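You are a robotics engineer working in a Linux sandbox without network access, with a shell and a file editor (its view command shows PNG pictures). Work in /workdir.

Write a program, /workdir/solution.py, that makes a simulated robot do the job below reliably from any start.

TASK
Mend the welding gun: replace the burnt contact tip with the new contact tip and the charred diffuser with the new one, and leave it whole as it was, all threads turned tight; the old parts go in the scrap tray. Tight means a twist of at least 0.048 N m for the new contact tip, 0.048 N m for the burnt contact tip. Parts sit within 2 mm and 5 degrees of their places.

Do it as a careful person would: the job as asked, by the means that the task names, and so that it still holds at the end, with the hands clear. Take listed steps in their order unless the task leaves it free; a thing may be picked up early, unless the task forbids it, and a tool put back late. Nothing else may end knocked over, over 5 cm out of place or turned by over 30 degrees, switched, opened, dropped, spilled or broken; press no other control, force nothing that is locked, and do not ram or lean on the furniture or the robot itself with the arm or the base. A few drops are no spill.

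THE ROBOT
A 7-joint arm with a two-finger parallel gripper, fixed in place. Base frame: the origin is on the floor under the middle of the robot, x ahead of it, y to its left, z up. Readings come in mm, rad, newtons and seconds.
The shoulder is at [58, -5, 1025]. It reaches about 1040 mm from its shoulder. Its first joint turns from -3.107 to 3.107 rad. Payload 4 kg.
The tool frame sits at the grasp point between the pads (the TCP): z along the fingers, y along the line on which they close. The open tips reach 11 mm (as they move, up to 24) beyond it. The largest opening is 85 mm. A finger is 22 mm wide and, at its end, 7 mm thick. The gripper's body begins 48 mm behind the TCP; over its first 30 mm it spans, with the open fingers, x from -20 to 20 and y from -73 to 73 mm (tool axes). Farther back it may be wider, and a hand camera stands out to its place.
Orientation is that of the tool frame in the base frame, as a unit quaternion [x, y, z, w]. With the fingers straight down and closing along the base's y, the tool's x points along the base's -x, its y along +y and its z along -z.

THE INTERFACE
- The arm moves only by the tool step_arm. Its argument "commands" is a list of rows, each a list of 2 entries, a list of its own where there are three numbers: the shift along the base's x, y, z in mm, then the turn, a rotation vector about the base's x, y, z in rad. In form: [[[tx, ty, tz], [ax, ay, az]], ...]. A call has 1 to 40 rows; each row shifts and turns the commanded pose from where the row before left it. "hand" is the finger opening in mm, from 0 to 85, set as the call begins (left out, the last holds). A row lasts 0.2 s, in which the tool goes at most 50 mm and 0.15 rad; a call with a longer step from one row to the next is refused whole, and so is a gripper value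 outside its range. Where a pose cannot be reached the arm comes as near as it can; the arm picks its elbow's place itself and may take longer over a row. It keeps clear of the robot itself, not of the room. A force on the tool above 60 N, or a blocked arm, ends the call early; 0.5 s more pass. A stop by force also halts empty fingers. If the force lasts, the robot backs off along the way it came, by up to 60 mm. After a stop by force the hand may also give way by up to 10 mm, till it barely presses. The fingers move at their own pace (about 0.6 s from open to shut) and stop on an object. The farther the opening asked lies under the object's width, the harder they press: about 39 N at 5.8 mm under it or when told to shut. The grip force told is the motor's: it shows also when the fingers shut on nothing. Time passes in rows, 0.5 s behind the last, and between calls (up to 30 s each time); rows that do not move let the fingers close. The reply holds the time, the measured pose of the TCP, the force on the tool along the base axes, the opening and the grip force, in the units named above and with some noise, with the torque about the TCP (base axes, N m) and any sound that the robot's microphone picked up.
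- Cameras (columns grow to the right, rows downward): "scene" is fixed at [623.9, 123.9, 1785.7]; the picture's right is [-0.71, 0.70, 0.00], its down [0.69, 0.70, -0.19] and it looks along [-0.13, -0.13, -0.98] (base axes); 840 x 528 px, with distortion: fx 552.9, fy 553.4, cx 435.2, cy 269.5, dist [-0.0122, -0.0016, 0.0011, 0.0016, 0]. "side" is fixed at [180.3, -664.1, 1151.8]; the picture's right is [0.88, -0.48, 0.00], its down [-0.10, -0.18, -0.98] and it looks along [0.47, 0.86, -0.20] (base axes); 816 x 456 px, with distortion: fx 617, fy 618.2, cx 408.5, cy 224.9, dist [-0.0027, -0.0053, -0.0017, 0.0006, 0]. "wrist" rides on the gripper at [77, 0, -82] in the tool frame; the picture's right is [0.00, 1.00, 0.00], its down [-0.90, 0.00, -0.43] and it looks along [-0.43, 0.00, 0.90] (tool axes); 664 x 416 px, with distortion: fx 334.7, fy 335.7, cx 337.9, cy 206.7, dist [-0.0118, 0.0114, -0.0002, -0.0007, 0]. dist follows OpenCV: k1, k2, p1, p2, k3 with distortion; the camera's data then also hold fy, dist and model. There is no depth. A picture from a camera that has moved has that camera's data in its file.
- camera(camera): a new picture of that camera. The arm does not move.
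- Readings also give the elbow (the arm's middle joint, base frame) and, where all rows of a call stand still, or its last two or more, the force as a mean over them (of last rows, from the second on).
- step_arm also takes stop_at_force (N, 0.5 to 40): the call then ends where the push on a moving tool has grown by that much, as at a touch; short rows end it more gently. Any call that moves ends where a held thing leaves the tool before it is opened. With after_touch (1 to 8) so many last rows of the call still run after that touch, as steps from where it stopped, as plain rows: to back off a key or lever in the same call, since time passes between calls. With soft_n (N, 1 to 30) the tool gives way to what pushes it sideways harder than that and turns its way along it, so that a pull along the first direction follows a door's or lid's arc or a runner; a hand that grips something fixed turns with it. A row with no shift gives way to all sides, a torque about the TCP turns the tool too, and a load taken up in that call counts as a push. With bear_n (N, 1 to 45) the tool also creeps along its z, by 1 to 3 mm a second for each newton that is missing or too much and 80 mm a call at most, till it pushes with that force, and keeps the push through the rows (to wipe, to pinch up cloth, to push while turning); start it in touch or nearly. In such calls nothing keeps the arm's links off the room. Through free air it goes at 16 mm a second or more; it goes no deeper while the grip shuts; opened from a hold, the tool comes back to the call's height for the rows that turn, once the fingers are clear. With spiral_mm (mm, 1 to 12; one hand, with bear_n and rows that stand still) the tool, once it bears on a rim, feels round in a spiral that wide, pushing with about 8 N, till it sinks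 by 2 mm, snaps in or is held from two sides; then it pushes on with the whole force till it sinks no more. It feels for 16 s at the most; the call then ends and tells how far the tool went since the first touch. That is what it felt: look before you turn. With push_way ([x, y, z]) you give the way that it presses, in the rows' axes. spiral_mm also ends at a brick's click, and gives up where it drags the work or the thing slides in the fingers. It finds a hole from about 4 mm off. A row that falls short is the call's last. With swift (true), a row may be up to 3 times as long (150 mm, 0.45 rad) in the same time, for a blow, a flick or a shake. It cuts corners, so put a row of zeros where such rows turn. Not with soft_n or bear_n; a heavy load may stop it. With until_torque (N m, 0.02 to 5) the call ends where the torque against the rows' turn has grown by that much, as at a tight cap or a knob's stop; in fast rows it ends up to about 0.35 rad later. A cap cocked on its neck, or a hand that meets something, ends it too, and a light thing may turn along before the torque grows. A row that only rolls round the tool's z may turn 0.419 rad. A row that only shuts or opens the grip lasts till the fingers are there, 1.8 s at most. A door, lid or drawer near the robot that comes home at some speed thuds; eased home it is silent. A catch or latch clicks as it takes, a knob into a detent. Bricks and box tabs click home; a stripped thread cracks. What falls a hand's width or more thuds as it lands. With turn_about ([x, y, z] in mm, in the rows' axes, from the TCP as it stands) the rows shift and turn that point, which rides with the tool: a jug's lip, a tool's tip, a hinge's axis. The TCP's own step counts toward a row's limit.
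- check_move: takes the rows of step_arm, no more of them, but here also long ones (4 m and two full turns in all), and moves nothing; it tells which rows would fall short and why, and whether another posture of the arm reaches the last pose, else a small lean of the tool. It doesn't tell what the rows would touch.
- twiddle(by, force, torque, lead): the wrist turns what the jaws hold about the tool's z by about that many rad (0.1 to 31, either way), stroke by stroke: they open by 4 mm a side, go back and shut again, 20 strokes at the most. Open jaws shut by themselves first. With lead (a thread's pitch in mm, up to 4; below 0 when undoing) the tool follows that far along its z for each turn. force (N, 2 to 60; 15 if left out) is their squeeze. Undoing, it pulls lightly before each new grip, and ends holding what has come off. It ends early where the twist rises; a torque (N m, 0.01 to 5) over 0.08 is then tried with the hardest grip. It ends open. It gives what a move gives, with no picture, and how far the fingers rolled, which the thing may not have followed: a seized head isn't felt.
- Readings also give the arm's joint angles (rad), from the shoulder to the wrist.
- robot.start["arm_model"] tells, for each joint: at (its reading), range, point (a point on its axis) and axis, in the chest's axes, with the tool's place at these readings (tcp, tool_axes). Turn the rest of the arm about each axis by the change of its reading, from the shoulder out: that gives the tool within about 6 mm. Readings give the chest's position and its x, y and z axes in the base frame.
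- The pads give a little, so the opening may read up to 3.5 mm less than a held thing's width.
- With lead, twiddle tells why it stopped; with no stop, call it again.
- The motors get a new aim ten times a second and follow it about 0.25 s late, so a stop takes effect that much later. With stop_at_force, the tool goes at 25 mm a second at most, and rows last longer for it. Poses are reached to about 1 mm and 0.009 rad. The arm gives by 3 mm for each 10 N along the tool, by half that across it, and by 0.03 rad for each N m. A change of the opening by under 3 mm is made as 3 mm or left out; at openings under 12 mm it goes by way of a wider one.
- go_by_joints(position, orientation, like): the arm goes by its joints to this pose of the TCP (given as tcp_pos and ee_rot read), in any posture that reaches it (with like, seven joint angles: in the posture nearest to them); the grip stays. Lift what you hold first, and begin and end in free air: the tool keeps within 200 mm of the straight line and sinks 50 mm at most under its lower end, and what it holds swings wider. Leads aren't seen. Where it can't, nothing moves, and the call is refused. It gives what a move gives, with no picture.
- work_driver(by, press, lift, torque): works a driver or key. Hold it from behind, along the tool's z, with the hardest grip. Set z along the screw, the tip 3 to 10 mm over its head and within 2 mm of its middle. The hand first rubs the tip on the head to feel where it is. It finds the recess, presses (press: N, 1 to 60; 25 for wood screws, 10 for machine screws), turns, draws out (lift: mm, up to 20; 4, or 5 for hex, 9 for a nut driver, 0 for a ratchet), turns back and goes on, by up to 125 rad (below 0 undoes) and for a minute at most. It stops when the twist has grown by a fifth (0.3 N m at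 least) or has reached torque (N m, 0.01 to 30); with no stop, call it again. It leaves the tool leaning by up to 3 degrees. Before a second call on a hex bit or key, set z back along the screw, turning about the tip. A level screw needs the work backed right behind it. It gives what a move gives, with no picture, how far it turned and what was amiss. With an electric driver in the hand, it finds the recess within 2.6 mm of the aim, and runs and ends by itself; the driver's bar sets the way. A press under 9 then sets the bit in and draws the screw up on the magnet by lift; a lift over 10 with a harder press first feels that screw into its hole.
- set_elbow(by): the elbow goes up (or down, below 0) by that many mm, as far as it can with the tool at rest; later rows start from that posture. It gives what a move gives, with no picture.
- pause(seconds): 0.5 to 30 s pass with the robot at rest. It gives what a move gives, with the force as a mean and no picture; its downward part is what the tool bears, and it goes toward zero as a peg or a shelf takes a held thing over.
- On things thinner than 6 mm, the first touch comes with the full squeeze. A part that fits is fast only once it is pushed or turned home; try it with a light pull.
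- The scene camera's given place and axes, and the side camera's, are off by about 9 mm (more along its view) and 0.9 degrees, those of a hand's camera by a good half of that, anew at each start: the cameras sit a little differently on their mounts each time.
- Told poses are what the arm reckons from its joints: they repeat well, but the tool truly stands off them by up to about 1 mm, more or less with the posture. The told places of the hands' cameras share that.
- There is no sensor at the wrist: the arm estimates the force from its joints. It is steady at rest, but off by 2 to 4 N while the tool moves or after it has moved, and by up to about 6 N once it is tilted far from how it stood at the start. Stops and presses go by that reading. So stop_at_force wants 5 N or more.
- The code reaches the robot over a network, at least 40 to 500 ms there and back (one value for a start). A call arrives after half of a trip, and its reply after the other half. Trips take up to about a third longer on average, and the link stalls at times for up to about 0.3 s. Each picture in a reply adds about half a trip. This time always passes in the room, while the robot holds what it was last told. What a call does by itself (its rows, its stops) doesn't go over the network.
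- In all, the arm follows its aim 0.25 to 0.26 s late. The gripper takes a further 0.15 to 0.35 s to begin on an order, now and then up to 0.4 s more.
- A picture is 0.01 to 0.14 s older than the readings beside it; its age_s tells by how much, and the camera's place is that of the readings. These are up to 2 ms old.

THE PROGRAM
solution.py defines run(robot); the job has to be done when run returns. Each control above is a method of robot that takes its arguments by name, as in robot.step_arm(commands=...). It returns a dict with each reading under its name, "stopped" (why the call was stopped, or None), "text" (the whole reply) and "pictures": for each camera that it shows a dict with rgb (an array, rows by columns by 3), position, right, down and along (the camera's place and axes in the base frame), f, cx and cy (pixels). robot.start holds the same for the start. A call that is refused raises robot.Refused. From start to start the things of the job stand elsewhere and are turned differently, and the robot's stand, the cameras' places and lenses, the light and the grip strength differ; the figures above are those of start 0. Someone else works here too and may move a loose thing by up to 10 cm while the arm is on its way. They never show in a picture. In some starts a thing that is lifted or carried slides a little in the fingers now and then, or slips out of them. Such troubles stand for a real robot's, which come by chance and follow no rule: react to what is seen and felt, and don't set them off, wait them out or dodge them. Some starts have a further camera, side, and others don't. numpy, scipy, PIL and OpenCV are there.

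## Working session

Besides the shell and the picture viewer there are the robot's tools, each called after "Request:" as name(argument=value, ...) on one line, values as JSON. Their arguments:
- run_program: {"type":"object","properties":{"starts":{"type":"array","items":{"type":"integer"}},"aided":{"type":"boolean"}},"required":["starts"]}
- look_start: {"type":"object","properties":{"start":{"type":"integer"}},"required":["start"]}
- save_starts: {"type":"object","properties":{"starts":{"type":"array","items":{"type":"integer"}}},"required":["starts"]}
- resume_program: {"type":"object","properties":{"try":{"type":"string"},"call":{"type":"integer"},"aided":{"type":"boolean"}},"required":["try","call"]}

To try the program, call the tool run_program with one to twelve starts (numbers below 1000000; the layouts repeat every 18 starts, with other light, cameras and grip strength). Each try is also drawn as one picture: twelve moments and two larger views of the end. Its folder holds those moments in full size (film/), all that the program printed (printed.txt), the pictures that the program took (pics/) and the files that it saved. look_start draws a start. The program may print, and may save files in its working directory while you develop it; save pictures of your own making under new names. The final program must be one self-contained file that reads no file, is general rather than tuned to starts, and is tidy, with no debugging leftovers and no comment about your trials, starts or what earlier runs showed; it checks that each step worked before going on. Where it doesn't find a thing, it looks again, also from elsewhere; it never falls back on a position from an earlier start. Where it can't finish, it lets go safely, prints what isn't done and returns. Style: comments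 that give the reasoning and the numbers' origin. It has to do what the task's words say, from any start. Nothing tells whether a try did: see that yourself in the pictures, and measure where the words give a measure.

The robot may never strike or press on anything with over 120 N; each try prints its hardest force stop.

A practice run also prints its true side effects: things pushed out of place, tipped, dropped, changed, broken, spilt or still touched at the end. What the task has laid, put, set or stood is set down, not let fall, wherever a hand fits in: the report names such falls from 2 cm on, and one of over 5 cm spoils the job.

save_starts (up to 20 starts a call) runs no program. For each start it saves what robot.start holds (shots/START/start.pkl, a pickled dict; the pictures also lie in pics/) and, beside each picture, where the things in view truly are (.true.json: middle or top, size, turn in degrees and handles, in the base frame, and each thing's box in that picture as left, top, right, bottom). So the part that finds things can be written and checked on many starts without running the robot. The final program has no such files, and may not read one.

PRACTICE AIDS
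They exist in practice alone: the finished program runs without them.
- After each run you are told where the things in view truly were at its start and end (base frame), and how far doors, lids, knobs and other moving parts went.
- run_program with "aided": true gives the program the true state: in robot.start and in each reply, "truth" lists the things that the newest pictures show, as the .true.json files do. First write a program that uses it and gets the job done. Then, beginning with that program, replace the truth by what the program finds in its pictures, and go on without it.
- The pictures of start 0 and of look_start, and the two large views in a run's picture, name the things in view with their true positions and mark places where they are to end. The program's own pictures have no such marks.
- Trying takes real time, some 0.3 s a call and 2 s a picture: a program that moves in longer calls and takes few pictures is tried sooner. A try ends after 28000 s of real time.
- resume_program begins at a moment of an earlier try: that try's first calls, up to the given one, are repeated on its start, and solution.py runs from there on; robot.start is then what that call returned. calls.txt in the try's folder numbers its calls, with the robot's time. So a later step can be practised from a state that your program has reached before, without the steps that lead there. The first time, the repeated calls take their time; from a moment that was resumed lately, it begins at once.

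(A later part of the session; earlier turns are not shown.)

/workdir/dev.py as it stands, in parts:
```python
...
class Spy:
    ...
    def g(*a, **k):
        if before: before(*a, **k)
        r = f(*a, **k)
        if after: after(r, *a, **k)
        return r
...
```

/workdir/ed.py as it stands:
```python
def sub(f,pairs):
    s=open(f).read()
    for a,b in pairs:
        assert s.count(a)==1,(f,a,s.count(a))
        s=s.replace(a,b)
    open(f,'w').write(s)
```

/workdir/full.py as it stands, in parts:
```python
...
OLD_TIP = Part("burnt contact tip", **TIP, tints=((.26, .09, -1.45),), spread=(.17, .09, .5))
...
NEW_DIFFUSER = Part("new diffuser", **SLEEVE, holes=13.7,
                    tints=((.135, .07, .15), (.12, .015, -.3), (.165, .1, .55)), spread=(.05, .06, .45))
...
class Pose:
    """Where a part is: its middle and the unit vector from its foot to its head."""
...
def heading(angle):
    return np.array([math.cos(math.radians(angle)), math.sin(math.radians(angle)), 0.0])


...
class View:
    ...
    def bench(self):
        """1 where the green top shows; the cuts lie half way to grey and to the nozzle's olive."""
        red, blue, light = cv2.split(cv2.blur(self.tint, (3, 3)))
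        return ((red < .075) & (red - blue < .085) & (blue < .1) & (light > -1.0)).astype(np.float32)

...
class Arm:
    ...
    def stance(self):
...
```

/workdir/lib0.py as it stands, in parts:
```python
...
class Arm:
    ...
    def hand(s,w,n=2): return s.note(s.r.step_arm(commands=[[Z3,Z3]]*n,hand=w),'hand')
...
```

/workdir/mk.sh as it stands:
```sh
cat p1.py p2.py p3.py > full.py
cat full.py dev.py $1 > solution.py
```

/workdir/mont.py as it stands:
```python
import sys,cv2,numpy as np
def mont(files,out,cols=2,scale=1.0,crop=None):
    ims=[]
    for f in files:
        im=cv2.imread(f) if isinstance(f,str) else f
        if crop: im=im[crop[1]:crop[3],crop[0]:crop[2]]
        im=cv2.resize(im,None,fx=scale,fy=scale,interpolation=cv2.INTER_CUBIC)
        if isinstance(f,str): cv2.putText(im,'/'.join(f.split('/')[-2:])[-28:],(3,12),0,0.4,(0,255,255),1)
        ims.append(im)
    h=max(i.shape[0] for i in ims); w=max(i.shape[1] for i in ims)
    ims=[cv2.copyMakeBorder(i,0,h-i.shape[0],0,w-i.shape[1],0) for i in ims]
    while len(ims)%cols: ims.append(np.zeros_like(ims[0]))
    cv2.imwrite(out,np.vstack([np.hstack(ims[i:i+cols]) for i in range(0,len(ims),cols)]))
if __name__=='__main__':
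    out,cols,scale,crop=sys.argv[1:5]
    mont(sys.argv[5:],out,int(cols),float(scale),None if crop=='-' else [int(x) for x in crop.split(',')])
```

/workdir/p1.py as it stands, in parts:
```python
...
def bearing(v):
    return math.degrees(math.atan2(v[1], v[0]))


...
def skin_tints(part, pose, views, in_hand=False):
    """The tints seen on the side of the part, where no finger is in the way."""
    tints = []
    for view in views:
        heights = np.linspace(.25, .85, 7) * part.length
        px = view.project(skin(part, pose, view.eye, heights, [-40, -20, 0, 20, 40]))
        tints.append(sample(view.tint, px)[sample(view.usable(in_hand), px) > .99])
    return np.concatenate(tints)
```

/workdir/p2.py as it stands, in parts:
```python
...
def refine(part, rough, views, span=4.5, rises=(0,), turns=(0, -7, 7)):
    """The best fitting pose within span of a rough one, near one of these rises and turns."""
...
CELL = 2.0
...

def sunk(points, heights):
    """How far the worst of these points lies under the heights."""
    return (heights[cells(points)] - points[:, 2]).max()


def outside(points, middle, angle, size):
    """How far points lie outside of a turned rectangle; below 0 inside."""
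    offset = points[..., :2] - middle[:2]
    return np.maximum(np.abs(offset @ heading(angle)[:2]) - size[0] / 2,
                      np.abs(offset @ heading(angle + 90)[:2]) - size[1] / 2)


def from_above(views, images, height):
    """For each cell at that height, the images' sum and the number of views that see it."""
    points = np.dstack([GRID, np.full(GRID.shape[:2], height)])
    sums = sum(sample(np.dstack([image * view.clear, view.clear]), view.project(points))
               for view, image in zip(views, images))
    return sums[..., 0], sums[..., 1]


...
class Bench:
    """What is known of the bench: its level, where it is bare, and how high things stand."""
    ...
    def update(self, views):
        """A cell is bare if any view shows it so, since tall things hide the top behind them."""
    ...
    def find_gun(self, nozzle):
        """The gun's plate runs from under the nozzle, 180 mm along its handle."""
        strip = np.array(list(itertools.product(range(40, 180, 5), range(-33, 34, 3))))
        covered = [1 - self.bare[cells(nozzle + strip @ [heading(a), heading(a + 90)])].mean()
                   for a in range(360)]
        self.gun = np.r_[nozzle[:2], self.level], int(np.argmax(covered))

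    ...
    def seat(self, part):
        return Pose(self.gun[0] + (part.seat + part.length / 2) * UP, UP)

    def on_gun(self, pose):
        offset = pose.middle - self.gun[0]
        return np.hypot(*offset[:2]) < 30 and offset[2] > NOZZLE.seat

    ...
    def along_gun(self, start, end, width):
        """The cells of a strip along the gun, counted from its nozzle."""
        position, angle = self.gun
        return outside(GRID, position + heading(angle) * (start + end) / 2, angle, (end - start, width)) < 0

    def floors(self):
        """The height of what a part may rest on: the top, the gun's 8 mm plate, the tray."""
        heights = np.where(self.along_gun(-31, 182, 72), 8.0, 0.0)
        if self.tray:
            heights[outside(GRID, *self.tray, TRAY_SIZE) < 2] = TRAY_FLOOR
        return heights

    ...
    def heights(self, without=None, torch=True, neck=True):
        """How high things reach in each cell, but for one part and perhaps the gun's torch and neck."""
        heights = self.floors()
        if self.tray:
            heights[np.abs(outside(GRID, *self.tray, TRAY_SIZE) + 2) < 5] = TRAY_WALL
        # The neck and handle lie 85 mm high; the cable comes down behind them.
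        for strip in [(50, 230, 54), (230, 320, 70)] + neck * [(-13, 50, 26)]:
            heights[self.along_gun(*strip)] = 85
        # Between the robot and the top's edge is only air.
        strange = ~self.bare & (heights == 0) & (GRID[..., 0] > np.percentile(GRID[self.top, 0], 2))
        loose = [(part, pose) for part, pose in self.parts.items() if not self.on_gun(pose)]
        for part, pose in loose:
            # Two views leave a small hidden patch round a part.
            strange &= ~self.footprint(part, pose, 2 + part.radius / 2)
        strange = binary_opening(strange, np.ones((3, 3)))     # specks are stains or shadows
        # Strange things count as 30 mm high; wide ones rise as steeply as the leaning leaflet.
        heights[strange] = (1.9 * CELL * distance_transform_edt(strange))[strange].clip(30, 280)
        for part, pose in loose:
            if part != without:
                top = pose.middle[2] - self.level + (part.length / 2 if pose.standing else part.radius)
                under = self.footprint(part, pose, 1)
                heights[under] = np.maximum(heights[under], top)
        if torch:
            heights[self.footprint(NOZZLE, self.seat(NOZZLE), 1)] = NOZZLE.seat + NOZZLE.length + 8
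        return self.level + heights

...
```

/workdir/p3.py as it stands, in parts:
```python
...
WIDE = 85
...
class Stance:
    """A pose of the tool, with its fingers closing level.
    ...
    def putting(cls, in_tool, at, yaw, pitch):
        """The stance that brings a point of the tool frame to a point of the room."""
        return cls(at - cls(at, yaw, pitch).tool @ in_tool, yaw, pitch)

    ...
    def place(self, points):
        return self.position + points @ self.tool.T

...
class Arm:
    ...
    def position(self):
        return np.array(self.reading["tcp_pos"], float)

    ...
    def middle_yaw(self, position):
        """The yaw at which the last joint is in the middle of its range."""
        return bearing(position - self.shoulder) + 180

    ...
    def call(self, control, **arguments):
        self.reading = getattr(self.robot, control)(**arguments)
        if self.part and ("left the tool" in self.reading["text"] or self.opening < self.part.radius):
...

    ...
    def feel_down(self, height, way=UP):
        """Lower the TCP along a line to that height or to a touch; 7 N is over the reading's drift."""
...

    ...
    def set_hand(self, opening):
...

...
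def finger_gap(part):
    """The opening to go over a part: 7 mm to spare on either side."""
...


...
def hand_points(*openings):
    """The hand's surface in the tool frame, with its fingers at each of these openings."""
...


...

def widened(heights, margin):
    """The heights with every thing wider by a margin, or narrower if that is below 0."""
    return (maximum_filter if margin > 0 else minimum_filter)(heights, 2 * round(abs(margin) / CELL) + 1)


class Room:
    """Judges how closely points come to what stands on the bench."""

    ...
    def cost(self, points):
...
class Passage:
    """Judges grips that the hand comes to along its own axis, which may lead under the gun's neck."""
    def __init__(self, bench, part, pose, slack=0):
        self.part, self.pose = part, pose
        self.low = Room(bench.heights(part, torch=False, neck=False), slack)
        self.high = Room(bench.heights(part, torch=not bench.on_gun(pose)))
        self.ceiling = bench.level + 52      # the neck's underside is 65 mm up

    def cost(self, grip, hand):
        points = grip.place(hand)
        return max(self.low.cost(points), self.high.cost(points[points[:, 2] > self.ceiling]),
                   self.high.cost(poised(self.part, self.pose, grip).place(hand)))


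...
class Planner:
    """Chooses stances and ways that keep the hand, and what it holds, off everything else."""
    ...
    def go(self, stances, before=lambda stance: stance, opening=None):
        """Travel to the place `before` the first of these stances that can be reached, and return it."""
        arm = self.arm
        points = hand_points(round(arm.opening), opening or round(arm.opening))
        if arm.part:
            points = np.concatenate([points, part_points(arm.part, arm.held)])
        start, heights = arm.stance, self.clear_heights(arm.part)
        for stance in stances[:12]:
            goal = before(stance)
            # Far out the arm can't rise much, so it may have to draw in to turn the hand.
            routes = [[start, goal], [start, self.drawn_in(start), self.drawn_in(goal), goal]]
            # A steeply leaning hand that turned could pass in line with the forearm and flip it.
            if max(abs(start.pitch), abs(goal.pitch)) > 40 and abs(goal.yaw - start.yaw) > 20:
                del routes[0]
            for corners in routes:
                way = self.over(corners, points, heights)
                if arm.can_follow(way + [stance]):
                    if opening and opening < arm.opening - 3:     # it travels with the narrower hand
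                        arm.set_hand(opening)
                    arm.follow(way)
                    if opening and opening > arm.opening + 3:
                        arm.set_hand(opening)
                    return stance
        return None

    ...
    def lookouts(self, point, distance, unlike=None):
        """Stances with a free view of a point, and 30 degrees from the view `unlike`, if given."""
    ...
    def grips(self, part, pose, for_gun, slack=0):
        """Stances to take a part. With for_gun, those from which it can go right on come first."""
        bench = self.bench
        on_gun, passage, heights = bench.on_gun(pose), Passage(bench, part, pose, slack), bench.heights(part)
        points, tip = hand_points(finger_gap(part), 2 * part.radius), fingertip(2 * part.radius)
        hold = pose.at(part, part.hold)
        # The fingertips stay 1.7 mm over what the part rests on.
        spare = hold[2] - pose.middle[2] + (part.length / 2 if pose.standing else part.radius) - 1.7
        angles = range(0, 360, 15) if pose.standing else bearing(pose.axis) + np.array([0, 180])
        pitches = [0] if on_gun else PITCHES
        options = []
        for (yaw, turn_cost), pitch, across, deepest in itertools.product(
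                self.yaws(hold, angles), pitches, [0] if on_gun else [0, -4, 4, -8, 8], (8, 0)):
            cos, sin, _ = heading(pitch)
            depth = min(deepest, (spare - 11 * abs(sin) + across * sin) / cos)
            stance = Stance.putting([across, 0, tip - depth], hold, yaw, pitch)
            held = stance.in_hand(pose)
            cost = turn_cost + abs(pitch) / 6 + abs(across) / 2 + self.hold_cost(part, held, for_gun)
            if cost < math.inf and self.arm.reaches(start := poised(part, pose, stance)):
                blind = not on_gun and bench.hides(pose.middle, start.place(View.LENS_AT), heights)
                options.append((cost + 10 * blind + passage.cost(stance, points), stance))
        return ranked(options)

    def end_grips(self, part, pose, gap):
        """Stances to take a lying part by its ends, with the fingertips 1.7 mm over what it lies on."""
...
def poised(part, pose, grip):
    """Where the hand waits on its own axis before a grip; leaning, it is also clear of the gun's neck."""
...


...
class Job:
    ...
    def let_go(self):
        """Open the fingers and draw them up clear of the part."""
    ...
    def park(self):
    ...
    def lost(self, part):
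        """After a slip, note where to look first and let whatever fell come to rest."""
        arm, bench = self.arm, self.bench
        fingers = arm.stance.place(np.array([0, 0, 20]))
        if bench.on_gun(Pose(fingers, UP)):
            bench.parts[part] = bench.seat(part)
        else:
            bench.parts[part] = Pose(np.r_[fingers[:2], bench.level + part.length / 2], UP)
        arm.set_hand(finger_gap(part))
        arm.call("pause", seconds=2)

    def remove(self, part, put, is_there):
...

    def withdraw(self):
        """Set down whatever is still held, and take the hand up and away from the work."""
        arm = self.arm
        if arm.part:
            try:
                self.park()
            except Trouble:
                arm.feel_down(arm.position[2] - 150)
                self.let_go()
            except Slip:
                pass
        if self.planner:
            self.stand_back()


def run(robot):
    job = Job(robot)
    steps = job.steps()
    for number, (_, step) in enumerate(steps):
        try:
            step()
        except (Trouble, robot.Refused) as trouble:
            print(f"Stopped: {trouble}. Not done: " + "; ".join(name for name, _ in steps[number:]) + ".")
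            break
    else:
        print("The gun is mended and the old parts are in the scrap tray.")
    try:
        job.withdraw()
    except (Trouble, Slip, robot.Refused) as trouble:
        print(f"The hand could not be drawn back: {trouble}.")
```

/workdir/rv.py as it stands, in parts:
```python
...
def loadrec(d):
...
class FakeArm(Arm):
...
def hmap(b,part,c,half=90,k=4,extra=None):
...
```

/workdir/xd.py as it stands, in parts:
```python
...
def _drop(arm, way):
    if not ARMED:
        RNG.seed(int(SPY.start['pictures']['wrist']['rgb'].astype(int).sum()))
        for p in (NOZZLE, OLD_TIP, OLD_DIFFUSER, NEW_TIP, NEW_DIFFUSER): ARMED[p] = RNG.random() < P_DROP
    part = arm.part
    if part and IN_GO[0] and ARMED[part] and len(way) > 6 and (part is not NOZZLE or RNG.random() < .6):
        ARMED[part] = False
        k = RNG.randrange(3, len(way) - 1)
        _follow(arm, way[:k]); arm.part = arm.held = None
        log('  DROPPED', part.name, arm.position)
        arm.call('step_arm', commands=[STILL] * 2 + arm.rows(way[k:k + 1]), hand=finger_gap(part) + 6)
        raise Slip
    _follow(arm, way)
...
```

View /workdir/v/a.png

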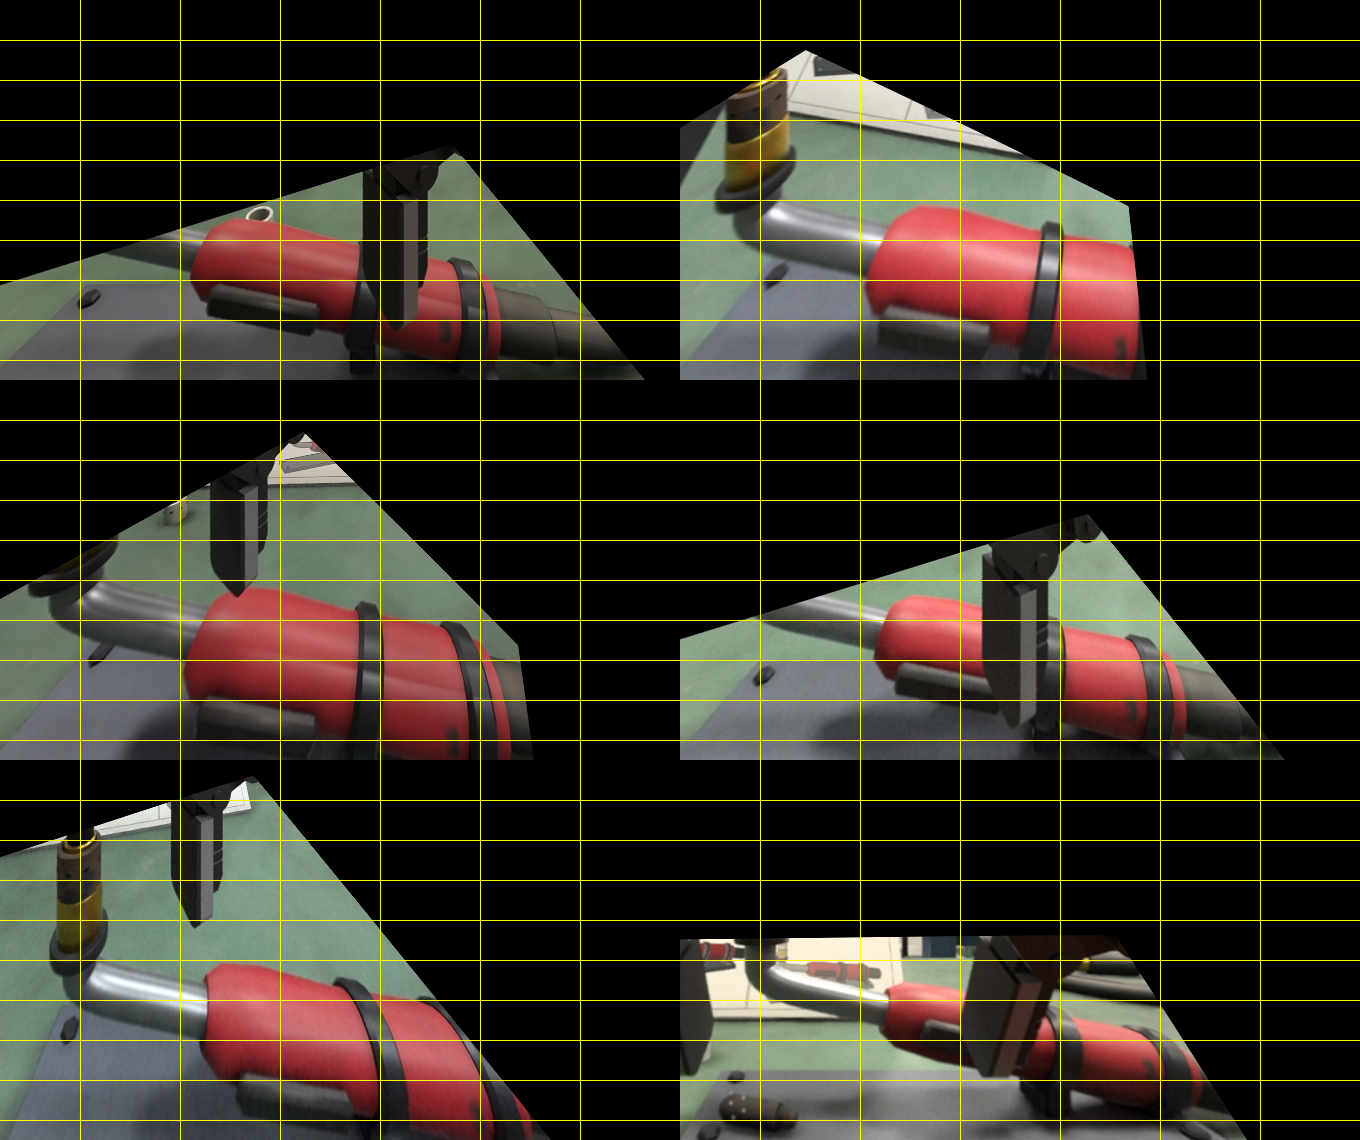

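```bash
cd /workdir && cat > e7.py <<'E'
from ed import sub
sub('p2.py',[
('''        # The neck and handle lie 85 mm high; the cable comes down behind them.
        for strip in [(50, 230, 54), (230, 320, 70)] + neck * [(-13, 50, 26)]:
            heights[self.along_gun(*strip)] = 85
''','''        # The gun slopes down from its neck to its cable, as measured in side views.
        strips = [(52, 135, 54, 74), (135, 212, 54, 62), (212, 240, 32, 34)] + neck * [(-13, 52, 26, 84)]
        for start, end, width, height in strips:
            heights[self.along_gun(start, end, width)] = height
'''),
("self.along_gun(-31, 182, 72)","self.along_gun(-31, 207, 72)"),
("under the nozzle, 180 mm along its handle.","under the nozzle, 200 mm along its handle."),
("range(40, 180, 5)","range(40, 200, 5)"),
])
sub('p3.py',[
('''        self.high = Room(bench.heights(part, torch=not bench.on_gun(pose)))
        self.ceiling = bench.level + 52      # the neck's underside is 65 mm up
''','''        heights = bench.heights(part, torch=not bench.on_gun(pose))
        self.high, self.outside = Room(heights, slack), Room(heights)
        self.ceiling = bench.level + 50 + 2 * slack      # the underside of the neck's bend is 60 mm up
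'''),
('''                   self.high.cost(poised(self.part, self.pose, grip).place(hand)))
''','''                   self.outside.cost(poised(self.part, self.pose, grip).place(hand)))
'''),
])
E
python e7.py && sh mk.sh xd.py && cat > a25.py <<'E'
from rv import *
for d,part,p,ups in [('027_start36',OLD_TIP,Pose(np.array([663.4,102.3,753.5]),heading(-74)),[(12,14),(14,16)]),
                 ('027_start43',NEW_DIFFUSER,Pose(np.array([555.8,273.1,749.9]),heading(-49)),[(28,34),(34,36)])]:
    R,V=loadrec('runs/'+d); level,gun,tray=R['bench']
    b=Bench(V[:6],level); b.find_gun(gun[0]); print(b.gun,gun); b.tray=tray
    for i,j in ups: b.update(V[i:j])
    b.parts[part]=p
    pl=Planner(FakeArm(V[ups[-1][1]-1]),b)
    for s in (0,4):
        G=pl.grips(part,p,part is NEW_DIFFUSER,s); print(d,s,len(G),[(g.position,round(g.yaw),g.pitch) for g in G][:5])
    G=pl.end_grips(part,p,part.length+14); print('end',len(G),[(g.position,round(g.yaw),g.pitch) for g in G][:5])
for d in sorted(glob.glob('runs/02[4-7]_*'))[::3]:
    R,V=loadrec(d); level,gun,tray=R['bench']; b=Bench(V[:6],level); b.find_gun(gun[0]); print(d,gun[1],b.gun[1],end=' | ')
E
python a25.py
```

```text
(array([680.11, 100.26, 739.53]), 90) (array([680.11, 100.26, 739.53]), 89)
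027_start36 0 0 []
027_start36 4 1 [(array([668.68,  83.87, 774.33]), 106, 45)]
end 0 []
(array([529.71,  48.69, 740.36]), 90) (array([529.71,  48.69, 740.36]), 90)
027_start43 0 0 []
027_start43 4 0 []
end 0 []
runs/024_start23 89 90 | runs/024_start32 90 90 | runs/024_start35 89 89 | runs/025_start37 89 89 | runs/025_start40 90 90 | runs/025_start43 90 90 | runs/026_start36 88 89 | runs/026_start39 88 89 | runs/026_start42 90 90 | runs/027_start35 89 89 | runs/027_start42 90 90 | 
```

```bash
cd /workdir; awk 'length>108{print FILENAME":"FNR": "length": "$0}' p1.py p2.py p3.py; python - <<'E'
import ast,collections
src=open('/workdir/full.py').read(); t=ast.parse(src)
names=collections.Counter()
for n in ast.walk(t):
    if isinstance(n,ast.Name) and isinstance(n.ctx,ast.Load): names[n.id]+=1
    if isinstance(n,ast.Attribute) and isinstance(n.ctx,ast.Load): names[n.attr]+=1
for n in ast.walk(t):
    if isinstance(n,(ast.FunctionDef,ast.ClassDef)) and not names[n.name]: print('unused def',n.name)
    if isinstance(n,(ast.Import,ast.ImportFrom)):
        for a in n.names:
            if not names[a.asname or a.name]: print('unused import',a.name)
    if isinstance(n,ast.FunctionDef):
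        st={x.id for x in ast.walk(n) if isinstance(x,ast.Name) and isinstance(x.ctx,ast.Store)}|{a.arg for a in n.args.args}
        ld={x.id for x in ast.walk(n) if isinstance(x,ast.Name) and isinstance(x.ctx,ast.Load)}
        u=st-ld-{'_','self'}
        if u: print(n.name,u)
for n in t.body:
    if isinstance(n,ast.Assign):
        for x in ast.walk(n.targets[0]):
            if isinstance(x,ast.Name) and not names[x.id]: print('unused const',x.id)
for n in ast.walk(t):
    if isinstance(n,ast.Attribute) and isinstance(n.ctx,ast.Store) and not names[n.attr]: print('unused attr',n.attr)
E
```

```text
p3.py:172: 109:         """Whether what is held follows a light pull. A thing that is fast gives only by the arm's 2.4 mm."""
p3.py:188: 112:         return self.call("step_arm", commands=rows, bear_n=abs(force), push_way=[0, 0, math.copysign(1, force)])
p3.py:192: 109:         swing, roll = bearing(stance.position - self.shoulder), stance.yaw - self.middle_yaw(stance.position)
p3.py:195: 115:                   like=[math.radians(swing), 0.3, 0, 1.4, 0, 1.5 + math.radians(stance.pitch), math.radians(roll)])
p3.py:380: 109:         on_gun, passage, heights = bench.on_gun(pose), Passage(bench, part, pose, slack), bench.heights(part)
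p3.py:451: 109:         room, points = Room(self.bench.heights(without=part)), hand_points(finger_gap(part), 2 * part.radius)
p3.py:533: 109:             if self.planner.go(self.planner.lookouts(point, 60, views[-1] if views else None), opening=WIDE):
p3.py:605: 112:             poses = [refine(part, bench.seat(part), views, span=1.5, rises=np.arange(-3, part.travel + 3, 1.5))]
p3.py:767: 118:                 stance = Stance.putting(arm.held.middle, stance.place(before.middle), stance.yaw, stance.pitch + turn)
p3.py:836: 110:         caught = "it sank" in felt["text"] or np.hypot(*felt["the tool went since the first touch"][:2]) < 1.5
p3.py:929: 109:         """Scrap a part. If it goes astray on the way, the mending needn't wait: the last step sees to it."""
unused def run
unused def __init__
unused def __init__
unused def __init__
unused def __init__
unused def __init__
unused def __init__
unused def __init__
unused def __init__
```

```bash
cd /workdir && cat moved.py; timeout 500 python moved.py 2>&1 | tail -40
```

```text
import pickle,glob,sys,numpy as np,os
for d in [d for pat in sys.argv[1:] for d in sorted(glob.glob('runs/%s_*'%pat))]:
    if not os.path.exists(d+'/rec.pkl'): continue
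    R=pickle.load(open(d+'/rec.pkl','rb')); last={}; first={}
    for r in R['rec']:
        for t in r['truth'] or []:
            if 'centre' not in t: continue
            n=t['name']; c=np.array(t['centre'],float)
            if n in last and np.linalg.norm(c-last[n][0])>8 and r['part']!=n and last[n][2]!=n and abs(c[2]-last[n][0][2])<6:
                print(d[5:],n,'calls',last[n][1],r['call'],last[n][0],c,'hand',r['tcp'].round())
            last[n]=(c,r['call'],r['part'])
```

```bash
cd /workdir && timeout 500 python moved.py 017 018 019 020 021 024 025 026 027 2>&1 | cut -c1-170 | tail -60
```

```text
021_start25 new diffuser calls 109 113 [604. 110. 751.] [591.  50. 751.] hand [603. 109. 812.]
021_start27 new contact tip calls 136 139 [603. -33. 746.] [560.  10. 746.] hand [605. -31. 806.]
021_start27 new contact tip calls 146 158 [560.  10. 746.] [585. -31. 746.] hand [579.  14. 868.]
021_start28 new contact tip calls 150 169 [607.  18. 746.] [584.  36. 746.] hand [569.  46. 819.]
021_start29 charred diffuser calls 316 319 [491. 282. 755.] [506. 309. 755.] hand [492. 282. 815.]
024_start35 new contact tip calls 147 169 [626. 142. 746.] [572.  60. 746.] hand [566.  61. 818.]
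025_start37 new diffuser calls 163 179 [469. 187. 751.] [563. 194. 750.] hand [590. 159. 912.]
025_start37 new contact tip calls 249 265 [563. -20. 746.] [594. 110. 746.] hand [568. 129. 836.]
025_start39 new contact tip calls 131 135 [545. -10. 746.] [580.  31. 746.] hand [544.  -7. 796.]
025_start41 new contact tip calls 179 196 [558. 257. 746.] [512. 122. 746.] hand [553. 164. 843.]
026_start36 new contact tip calls 334 353 [565.  79. 746.] [598.  50. 746.] hand [607.  80. 868.]
026_start37 new diffuser calls 190 208 [469. 187. 751.] [570. 160. 750.] hand [630. 150. 929.]
026_start37 new contact tip calls 280 295 [563. -20. 746.] [ 415. -410.  746.] hand [580. 124. 813.]
026_start39 new contact tip calls 150 170 [545. -10. 746.] [542.  85. 746.] hand [547.  92. 818.]
026_start40 new diffuser calls 174 190 [585. 191. 751.] [598. 192. 750.] hand [600. 192. 861.]
026_start41 new contact tip calls 181 196 [559. 261. 746.] [522.  40. 746.] hand [554. 160. 842.]
027_start29 burnt contact tip calls 80 99 [564. 162. 746.] [554. -88. 746.] hand [539. -99. 819.]
027_start29 charred diffuser calls 156 177 [570. 117. 750.] [ 474. -118.  749.] hand [ 474. -118.  811.]
027_start29 new diffuser calls 219 232 [753. -14. 751.] [726.  32. 750.] hand [630.  50. 929.]
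027_start29 new contact tip calls 322 340 [533.  94. 746.] [559.  70. 746.] hand [570.  79. 868.]
027_start29 new contact tip calls 344 364 [559.  70. 746.] [508. 151. 746.] hand [509. 150. 818.]
027_start29 burnt contact tip calls 557 560 [470. 333. 750.] [495. 315. 750.] hand [470. 333. 810.]
027_start35 new contact tip calls 23 42 [626. 142. 746.] [592. 124. 746.] hand [630. 166. 864.]
027_start35 new diffuser calls 132 135 [548.  86. 751.] [588.  13. 751.] hand [546.  86. 812.]
027_start35 new contact tip calls 188 203 [592. 124. 746.] [624. 136. 746.] hand [629. 134. 868.]
027_start36 new contact tip calls 176 192 [564.  83. 746.] [599.  33. 746.] hand [609.  80. 868.]
027_start38 leaflet calls 241 244 [800. 167. 873.] [803. 186. 873.] hand [692. -26. 834.]
027_start43 new diffuser calls 149 163 [604. 110. 751.] [556. 275. 749.] hand [530.  48. 930.]
027_start44 new contact tip calls 146 191 [495. 184. 746.] [484. 196. 746.] hand [408. 107. 787.]
027_start44 new contact tip calls 242 262 [484. 196. 746.] [450. 162. 746.] hand [580. 249. 952.]
```

```bash
cd /workdir && sed -n '236,248p' runs/027_start38/calls.txt | cut -c1-200; cat > a26.py <<'E'
from rv import *
R,V=loadrec('runs/027_start38'); level,gun,tray=R['bench']
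for v in V[46:53]: print(v.n,v.r['call'],v.tcp,FakeArm(v).stance.yaw,FakeArm(v).stance.pitch,v.T.get('leaflet'))
print(V[0].T.get('leaflet'),V[3].T.get('leaflet'))
b=Bench(V[:6],level); b.gun=gun; b.tray=tray; b.update(V[42:48]); b.update(V[48:50])
im=hmap(b,NEW_DIFFUSER,[750,100,0],280,2)
mont([np.ascontiguousarray(V[i].rgb[...,::-1]) for i in (44,50,51)]+[im],'v/a.png',2)
E
python a26.py
```

```text
236 591.9 s camera
237 593.6 s check_move
238 599.4 s step_arm
239 605.2 s step_arm
240 609.6 s step_arm
241 610.0 s camera
242 610.6 s check_move
243 616.0 s step_arm
244 616.3 s camera
245 618.0 s check_move
246 623.3 s step_arm
247 623.6 s camera
248 624.2 s check_move
46 226 [ 479.9  330.1 1089.4] 270.06546621259434 -20.269244130334087 {'name': 'leaflet', 'centre': [798.0, 165.0, 873.0], 'size': [420.0, 193.0, 265.0], 'yaw': -96.0, 'tilt': 0, 'foot_top_z': [740.0, 1005.0]}
47 229 [ 500.2   99.6 1090.9] 270.00005731308806 0.08104081461164869 {'name': 'leaflet', 'centre': [798.0, 165.0, 873.0], 'size': [420.0, 193.0, 265.0], 'yaw': -96.0, 'tilt': 0, 'foot_top_z': [740.0, 1005.0]}
48 232 [705.6 374.9 802.8] 180.08685182373375 -25.18186042676321 {'name': 'leaflet', 'centre': [798.0, 165.0, 873.0], 'size': [420.0, 193.0, 265.0], 'yaw': -96.0, 'tilt': 0, 'foot_top_z': [740.0, 1005.0]}
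49 236 [705.3 373.8 803. ] 0.08685182373375255 25.18186042676321 {'name': 'leaflet', 'centre': [798.0, 165.0, 873.0], 'size': [420.0, 193.0, 265.0], 'yaw': -96.0, 'tilt': 0, 'foot_top_z': [740.0, 1005.0]}
50 241 [691.3 -26.2 809.3] 60.00204744421819 -0.3703777631181395 {'name': 'leaflet', 'centre': [800.0, 167.0, 873.0], 'size': [420.0, 193.0, 265.0], 'yaw': -95.0, 'tilt': 0, 'foot_top_z': [740.0, 1005.0]}
51 244 [691.9 -26.2 834.2] 179.8852938879562 0.11470634099612377 {'name': 'leaflet', 'centre': [803.0, 186.0, 873.0], 'size': [420.0, 193.0, 265.0], 'yaw': -96.0, 'tilt': 0, 'foot_top_z': [740.0, 1005.0]}
52 247 [ 553.4 -499.1  833.7] 270.0001719385762 0.24312211956932786 None
{'name': 'leaflet', 'centre': [798.0, 165.0, 873.0], 'size': [420.0, 193.0, 265.0], 'yaw': -96.0, 'tilt': 0, 'foot_top_z': [740.0, 1005.0]} {'name': 'leaflet', 'centre': [798.0, 165.0, 873.0], 'size': [420.0, 193.0, 265.0], 'yaw': -96.0, 'tilt': 0, 'foot_top_z': [740.0, 1005.0]}
```

View /workdir/v/a.png

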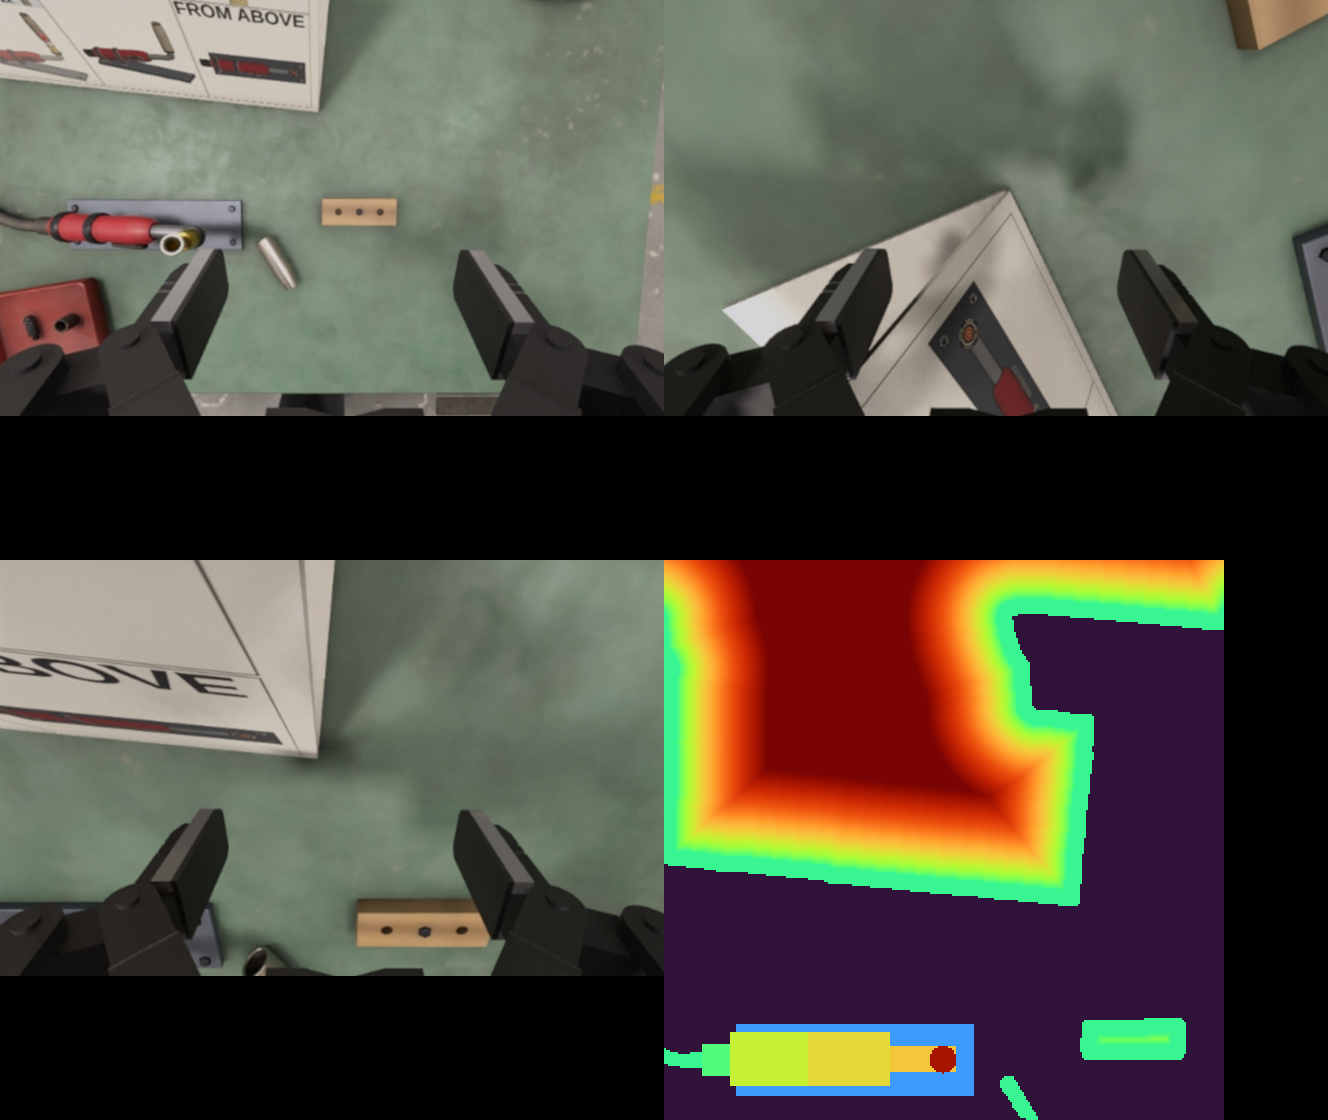

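```bash
cd /workdir && cat > e8.py <<'E'
from ed import sub
sub('p1.py',[("    tints = []\n    for view in views:\n        heights = np.linspace(.25","    tints = [np.zeros((0, 3))]\n    for view in views:\n        heights = np.linspace(.25")])
sub('p2.py',[
('''def from_above(views, images, height):
''','''def depth_into(mask):
    """How far each cell lies behind the mask's near edge, which may be turned by 20 degrees."""
    depth = np.zeros(mask.shape)
    for row in range(1, len(mask)):
        depth[row] = mask[row] * (CELL + maximum_filter(depth[row - 1], 1 if row % 3 else 3))
    return depth


def from_above(views, images, height):
'''),
('''        # Strange things count as 30 mm high; wide ones rise as steeply as the leaning leaflet.
        heights[strange] = (1.9 * CELL * distance_transform_edt(strange))[strange].clip(30, 280)
''','''        # Strange things count as 30 mm high. Wide ones count as the leaflet, which leans away
        # from the robot at 62 degrees and has sheer sides.
        wide = widened(widened(strange, -30), 40) & strange
        heights[strange] = (1.9 * depth_into(wide))[strange].clip(30, 280)
'''),
('''def sunk(points, heights):
''','''def widened(heights, margin):
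    """The heights with every thing wider by a margin, or narrower if that is below 0."""
    return (maximum_filter if margin > 0 else minimum_filter)(heights, 2 * round(abs(margin) / CELL) + 1)


def sunk(points, heights):
'''),
])
sub('p3.py',[
('''def widened(heights, margin):
    """The heights with every thing wider by a margin, or narrower if that is below 0."""
    return (maximum_filter if margin > 0 else minimum_filter)(heights, 2 * round(abs(margin) / CELL) + 1)


''',''),
('''        """Whether what is held follows a light pull. A thing that is fast gives only by the arm's 2.4 mm."""
''','''        """Whether what is held follows a pull of 8 N, under which the arm itself gives by 2.4 mm."""
'''),
('''        return self.call("step_arm", commands=rows, bear_n=abs(force), push_way=[0, 0, math.copysign(1, force)])
''','''        way = [0, 0, math.copysign(1, force)]
        return self.call("step_arm", commands=rows, bear_n=abs(force), push_way=way)
'''),
('''        swing, roll = bearing(stance.position - self.shoulder), stance.yaw - self.middle_yaw(stance.position)
''','''        swing = math.radians(bearing(stance.position - self.shoulder))
        roll = math.radians(stance.yaw - self.middle_yaw(stance.position))
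'''),
("like=[math.radians(swing), 0.3, 0, 1.4, 0, 1.5 + math.radians(stance.pitch), math.radians(roll)])",
 "like=[swing, 0.3, 0, 1.4, 0, 1.5 + math.radians(stance.pitch), roll])"),
('''        bench = self.bench
        on_gun, passage, heights = bench.on_gun(pose), Passage(bench, part, pose, slack), bench.heights(part)
''','''        bench, on_gun = self.bench, self.bench.on_gun(pose)
        passage, heights = Passage(bench, part, pose, slack), bench.heights(without=part)
'''),
('''        room, points = Room(self.bench.heights(without=part)), hand_points(finger_gap(part), 2 * part.radius)
        options = []
''','''        room = Room(self.bench.heights(without=part))
        points, options = hand_points(finger_gap(part), 2 * part.radius), []
'''),
('''            if self.planner.go(self.planner.lookouts(point, 60, views[-1] if views else None), opening=WIDE):
''','''            lookouts = self.planner.lookouts(point, 60, unlike=views[-1] if views else None)
            if self.planner.go(lookouts, opening=WIDE):
'''),
('''            poses = [refine(part, bench.seat(part), views, span=1.5, rises=np.arange(-3, part.travel + 3, 1.5))]
''','''            rises = np.arange(-3, part.travel + 3, 1.5)
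            poses = [refine(part, bench.seat(part), views, span=1.5, rises=rises)]
'''),
('''                stance = Stance.putting(arm.held.middle, stance.place(before.middle), stance.yaw, stance.pitch + turn)
''','''                aim = stance.place(before.middle)
                stance = Stance.putting(arm.held.middle, aim, stance.yaw, stance.pitch + turn)
'''),
('''        caught = "it sank" in felt["text"] or np.hypot(*felt["the tool went since the first touch"][:2]) < 1.5
''','''        went = felt.get("the tool went since the first touch")
        # A tip that is in the bore at once keeps the spiral from getting anywhere.
        caught = "it sank" in felt["text"] or (went is not None and np.hypot(*went[:2]) < 2)
'''),
('''        """Scrap a part. If it goes astray on the way, the mending needn't wait: the last step sees to it."""
''','''        """Scrap a part. If it goes astray on the way, the mending goes on: the last step sees to it."""
'''),
('''        arm.set_hand(finger_gap(part))
        arm.call("pause", seconds=2)
''','''        arm.part = arm.held = None
        arm.set_hand(finger_gap(part))
        arm.call("pause", seconds=2)
'''),
('''        try:
            step()
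        except (Trouble, robot.Refused) as trouble:
''','''        try:
            job.attempt(step)
        except (Trouble, robot.Refused) as trouble:
'''),
('''    def withdraw(self):
''','''    def attempt(self, step):
        """Every step can be taken up anew, so one that fails gets a second go with a free hand."""
        try:
            step()
        except (Trouble, self.arm.robot.Refused):
            self.withdraw()
            step()

    def withdraw(self):
'''),
('''        if arm.part:
            try:
                self.park()
            except Trouble:
                arm.feel_down(arm.position[2] - 150)
                self.let_go()
            except Slip:
                pass
''','''        if arm.part:
            with contextlib.suppress(Slip):
                try:
                    self.park()
                except Trouble:
                    arm.feel_down(self.bench.level)
                    self.let_go()
'''),
("    except (Trouble, Slip, robot.Refused) as trouble:\n        print(f\"The hand","    except (Trouble, robot.Refused) as trouble:\n        print(f\"The hand"),
])
E
python e8.py && sh mk.sh && grep -h "spiral_mm" runs/02[4-7]*/log.txt | sed -E 's/.*spiral_mm.: ([0-9])\} (\[[^]]*\]).*first touch: (.*)/\1 \2 \3/' | cut -c1-110 | sort -k8 | head -50; cat > a27.py <<'E'
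from rv import *
ims=[]
for d in ['027_start38','027_start36','027_start44','027_start29','027_start42','024_start33']:
    R,V=loadrec('runs/'+d); level,gun,tray=R['bench']
    b=Bench(V[:6],level); b.gun=gun; b.tray=tray; t=time.time()
    ims.append(hmap(b,NEW_DIFFUSER,[650,100,0],390,1)); print(time.time()-t,V[1].T.get('leaflet'))
    if len(ims)<7:
        k=[L[2] for L in R['log'] if L[0]=='search' and len(L[2])==2][:3]
        for vs in k: b.update([V[i] for i in vs])
        ims.append(hmap(b,NEW_DIFFUSER,[650,100,0],390,1))
mont(ims,'v/a.png',3,1.2)
E
python a27.py
```

```text
4 [570.1, 166.2, 902.4] [-0.2, -0.3, -0.5]
4 [571.3, 167.5, 902.0] [1.4, 0.5, -0.2]
4 [581.0, 30.2, 902.0] [1.1, 0.1, -0.3]
4 [581.1, 30.6, 900.9] [0.6, 0.1, -0.4]
4 [581.1, 30.9, 900.3] [0.4, 0.0, -0.4]
4 [585.9, 231.0, 905.9] [0.6, 0.3, -0.3]
4 [619.9, 216.3, 899.9] [-0.3, -0.3, -0.4]
4 [626.1, 69.4, 899.7] [1.4, 0.1, -0.4]
4 [626.1, 70.0, 901.9] [1.5, 0.2, -0.2]
4 [629.7, 50.1, 884.7] [-0.2, -0.5, -0.5]
4 [669.1, 166.7, 901.6] [-0.4, -0.4, -0.4]
4 [670.6, 219.3, 902.3] [1.3, 0.6, -0.4]
4 [679.8, 180.8, 895.4] [-0.1, 2.9, -1.3]
4 [629.9, 200.0, 886.3] [-0.5, -0.2, -0.1] | stopped in row 8: it sank and bears again, or is held from two si
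5 [587.0, 234.8, 894.8] [-0.2, 0.7, -18.0] | stopped in row 8: it sank and bears again, or is held from two si
6 [585.5, 232.9, 889.3] [-1.1, -1.6, -5.2] | stopped in row 8: it sank and bears again, or is held from two si
4 [586.9, 234.1, 913.2] [2.8, -1.6, -6.2] | stopped in row 8: it sank and bears again, or is held from two sid
4 [624.8, 68.6, 897.2] [-0.6, -2.0, -2.9] | stopped in row 8: it sank and bears again, or is held from two sid
4 [629.7, 179.3, 897.1] [-0.7, 0.1, -0.1] | stopped in row 8: it sank and bears again, or is held from two sid
4 [669.4, 167.4, 901.6] [-0.3, -0.2, 0.0] | stopped in row 8: it sank and bears again, or is held from two sid
4 [674.5, 118.7, 901.3] [0.2, -2.9, -3.1] | stopped in row 8: it sank and bears again, or is held from two sid
4 [619.3, 167.7, 897.9] [-0.1, 0.0, 0.0] | stopped in row 8: it sank and bears again, or is held from two side
4 [624.7, 69.9, 897.4] [0.7, -1.3, -3.0] | stopped in row 8: it sank and bears again, or is held from two side
4 [679.8, 129.5, 901.5] [0.1, 1.4, -3.1] | stopped in row 8: it sank and bears again, or is held from two side
4 [679.8, 80.6, 902.1] [-0.1, 1.9, -3.0] | stopped in row 8: it sank and bears again, or is held from two side
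4 [680.0, 180.9, 895.5] [0.4, 3.9, -2.9] | stopped in row 8: it sank and bears again, or is held from two side
0.026700973510742188 {'name': 'leaflet', 'centre': [798.0, 165.0, 873.0], 'size': [420.0, 193.0, 265.0], 'yaw': -96.0, 'tilt': 0, 'foot_top_z': [740.0, 1005.0]}
0.022510290145874023 None
0.024745702743530273 {'name': 'leaflet', 'centre': [801.0, 191.0, 873.0], 'size': [420.0, 193.0, 265.0], 'yaw': -80.0, 'tilt': 0, 'foot_top_z': [740.0, 1005.0]}
0.02231597900390625 None
0.021276473999023438 None
0.022449970245361328 None
```

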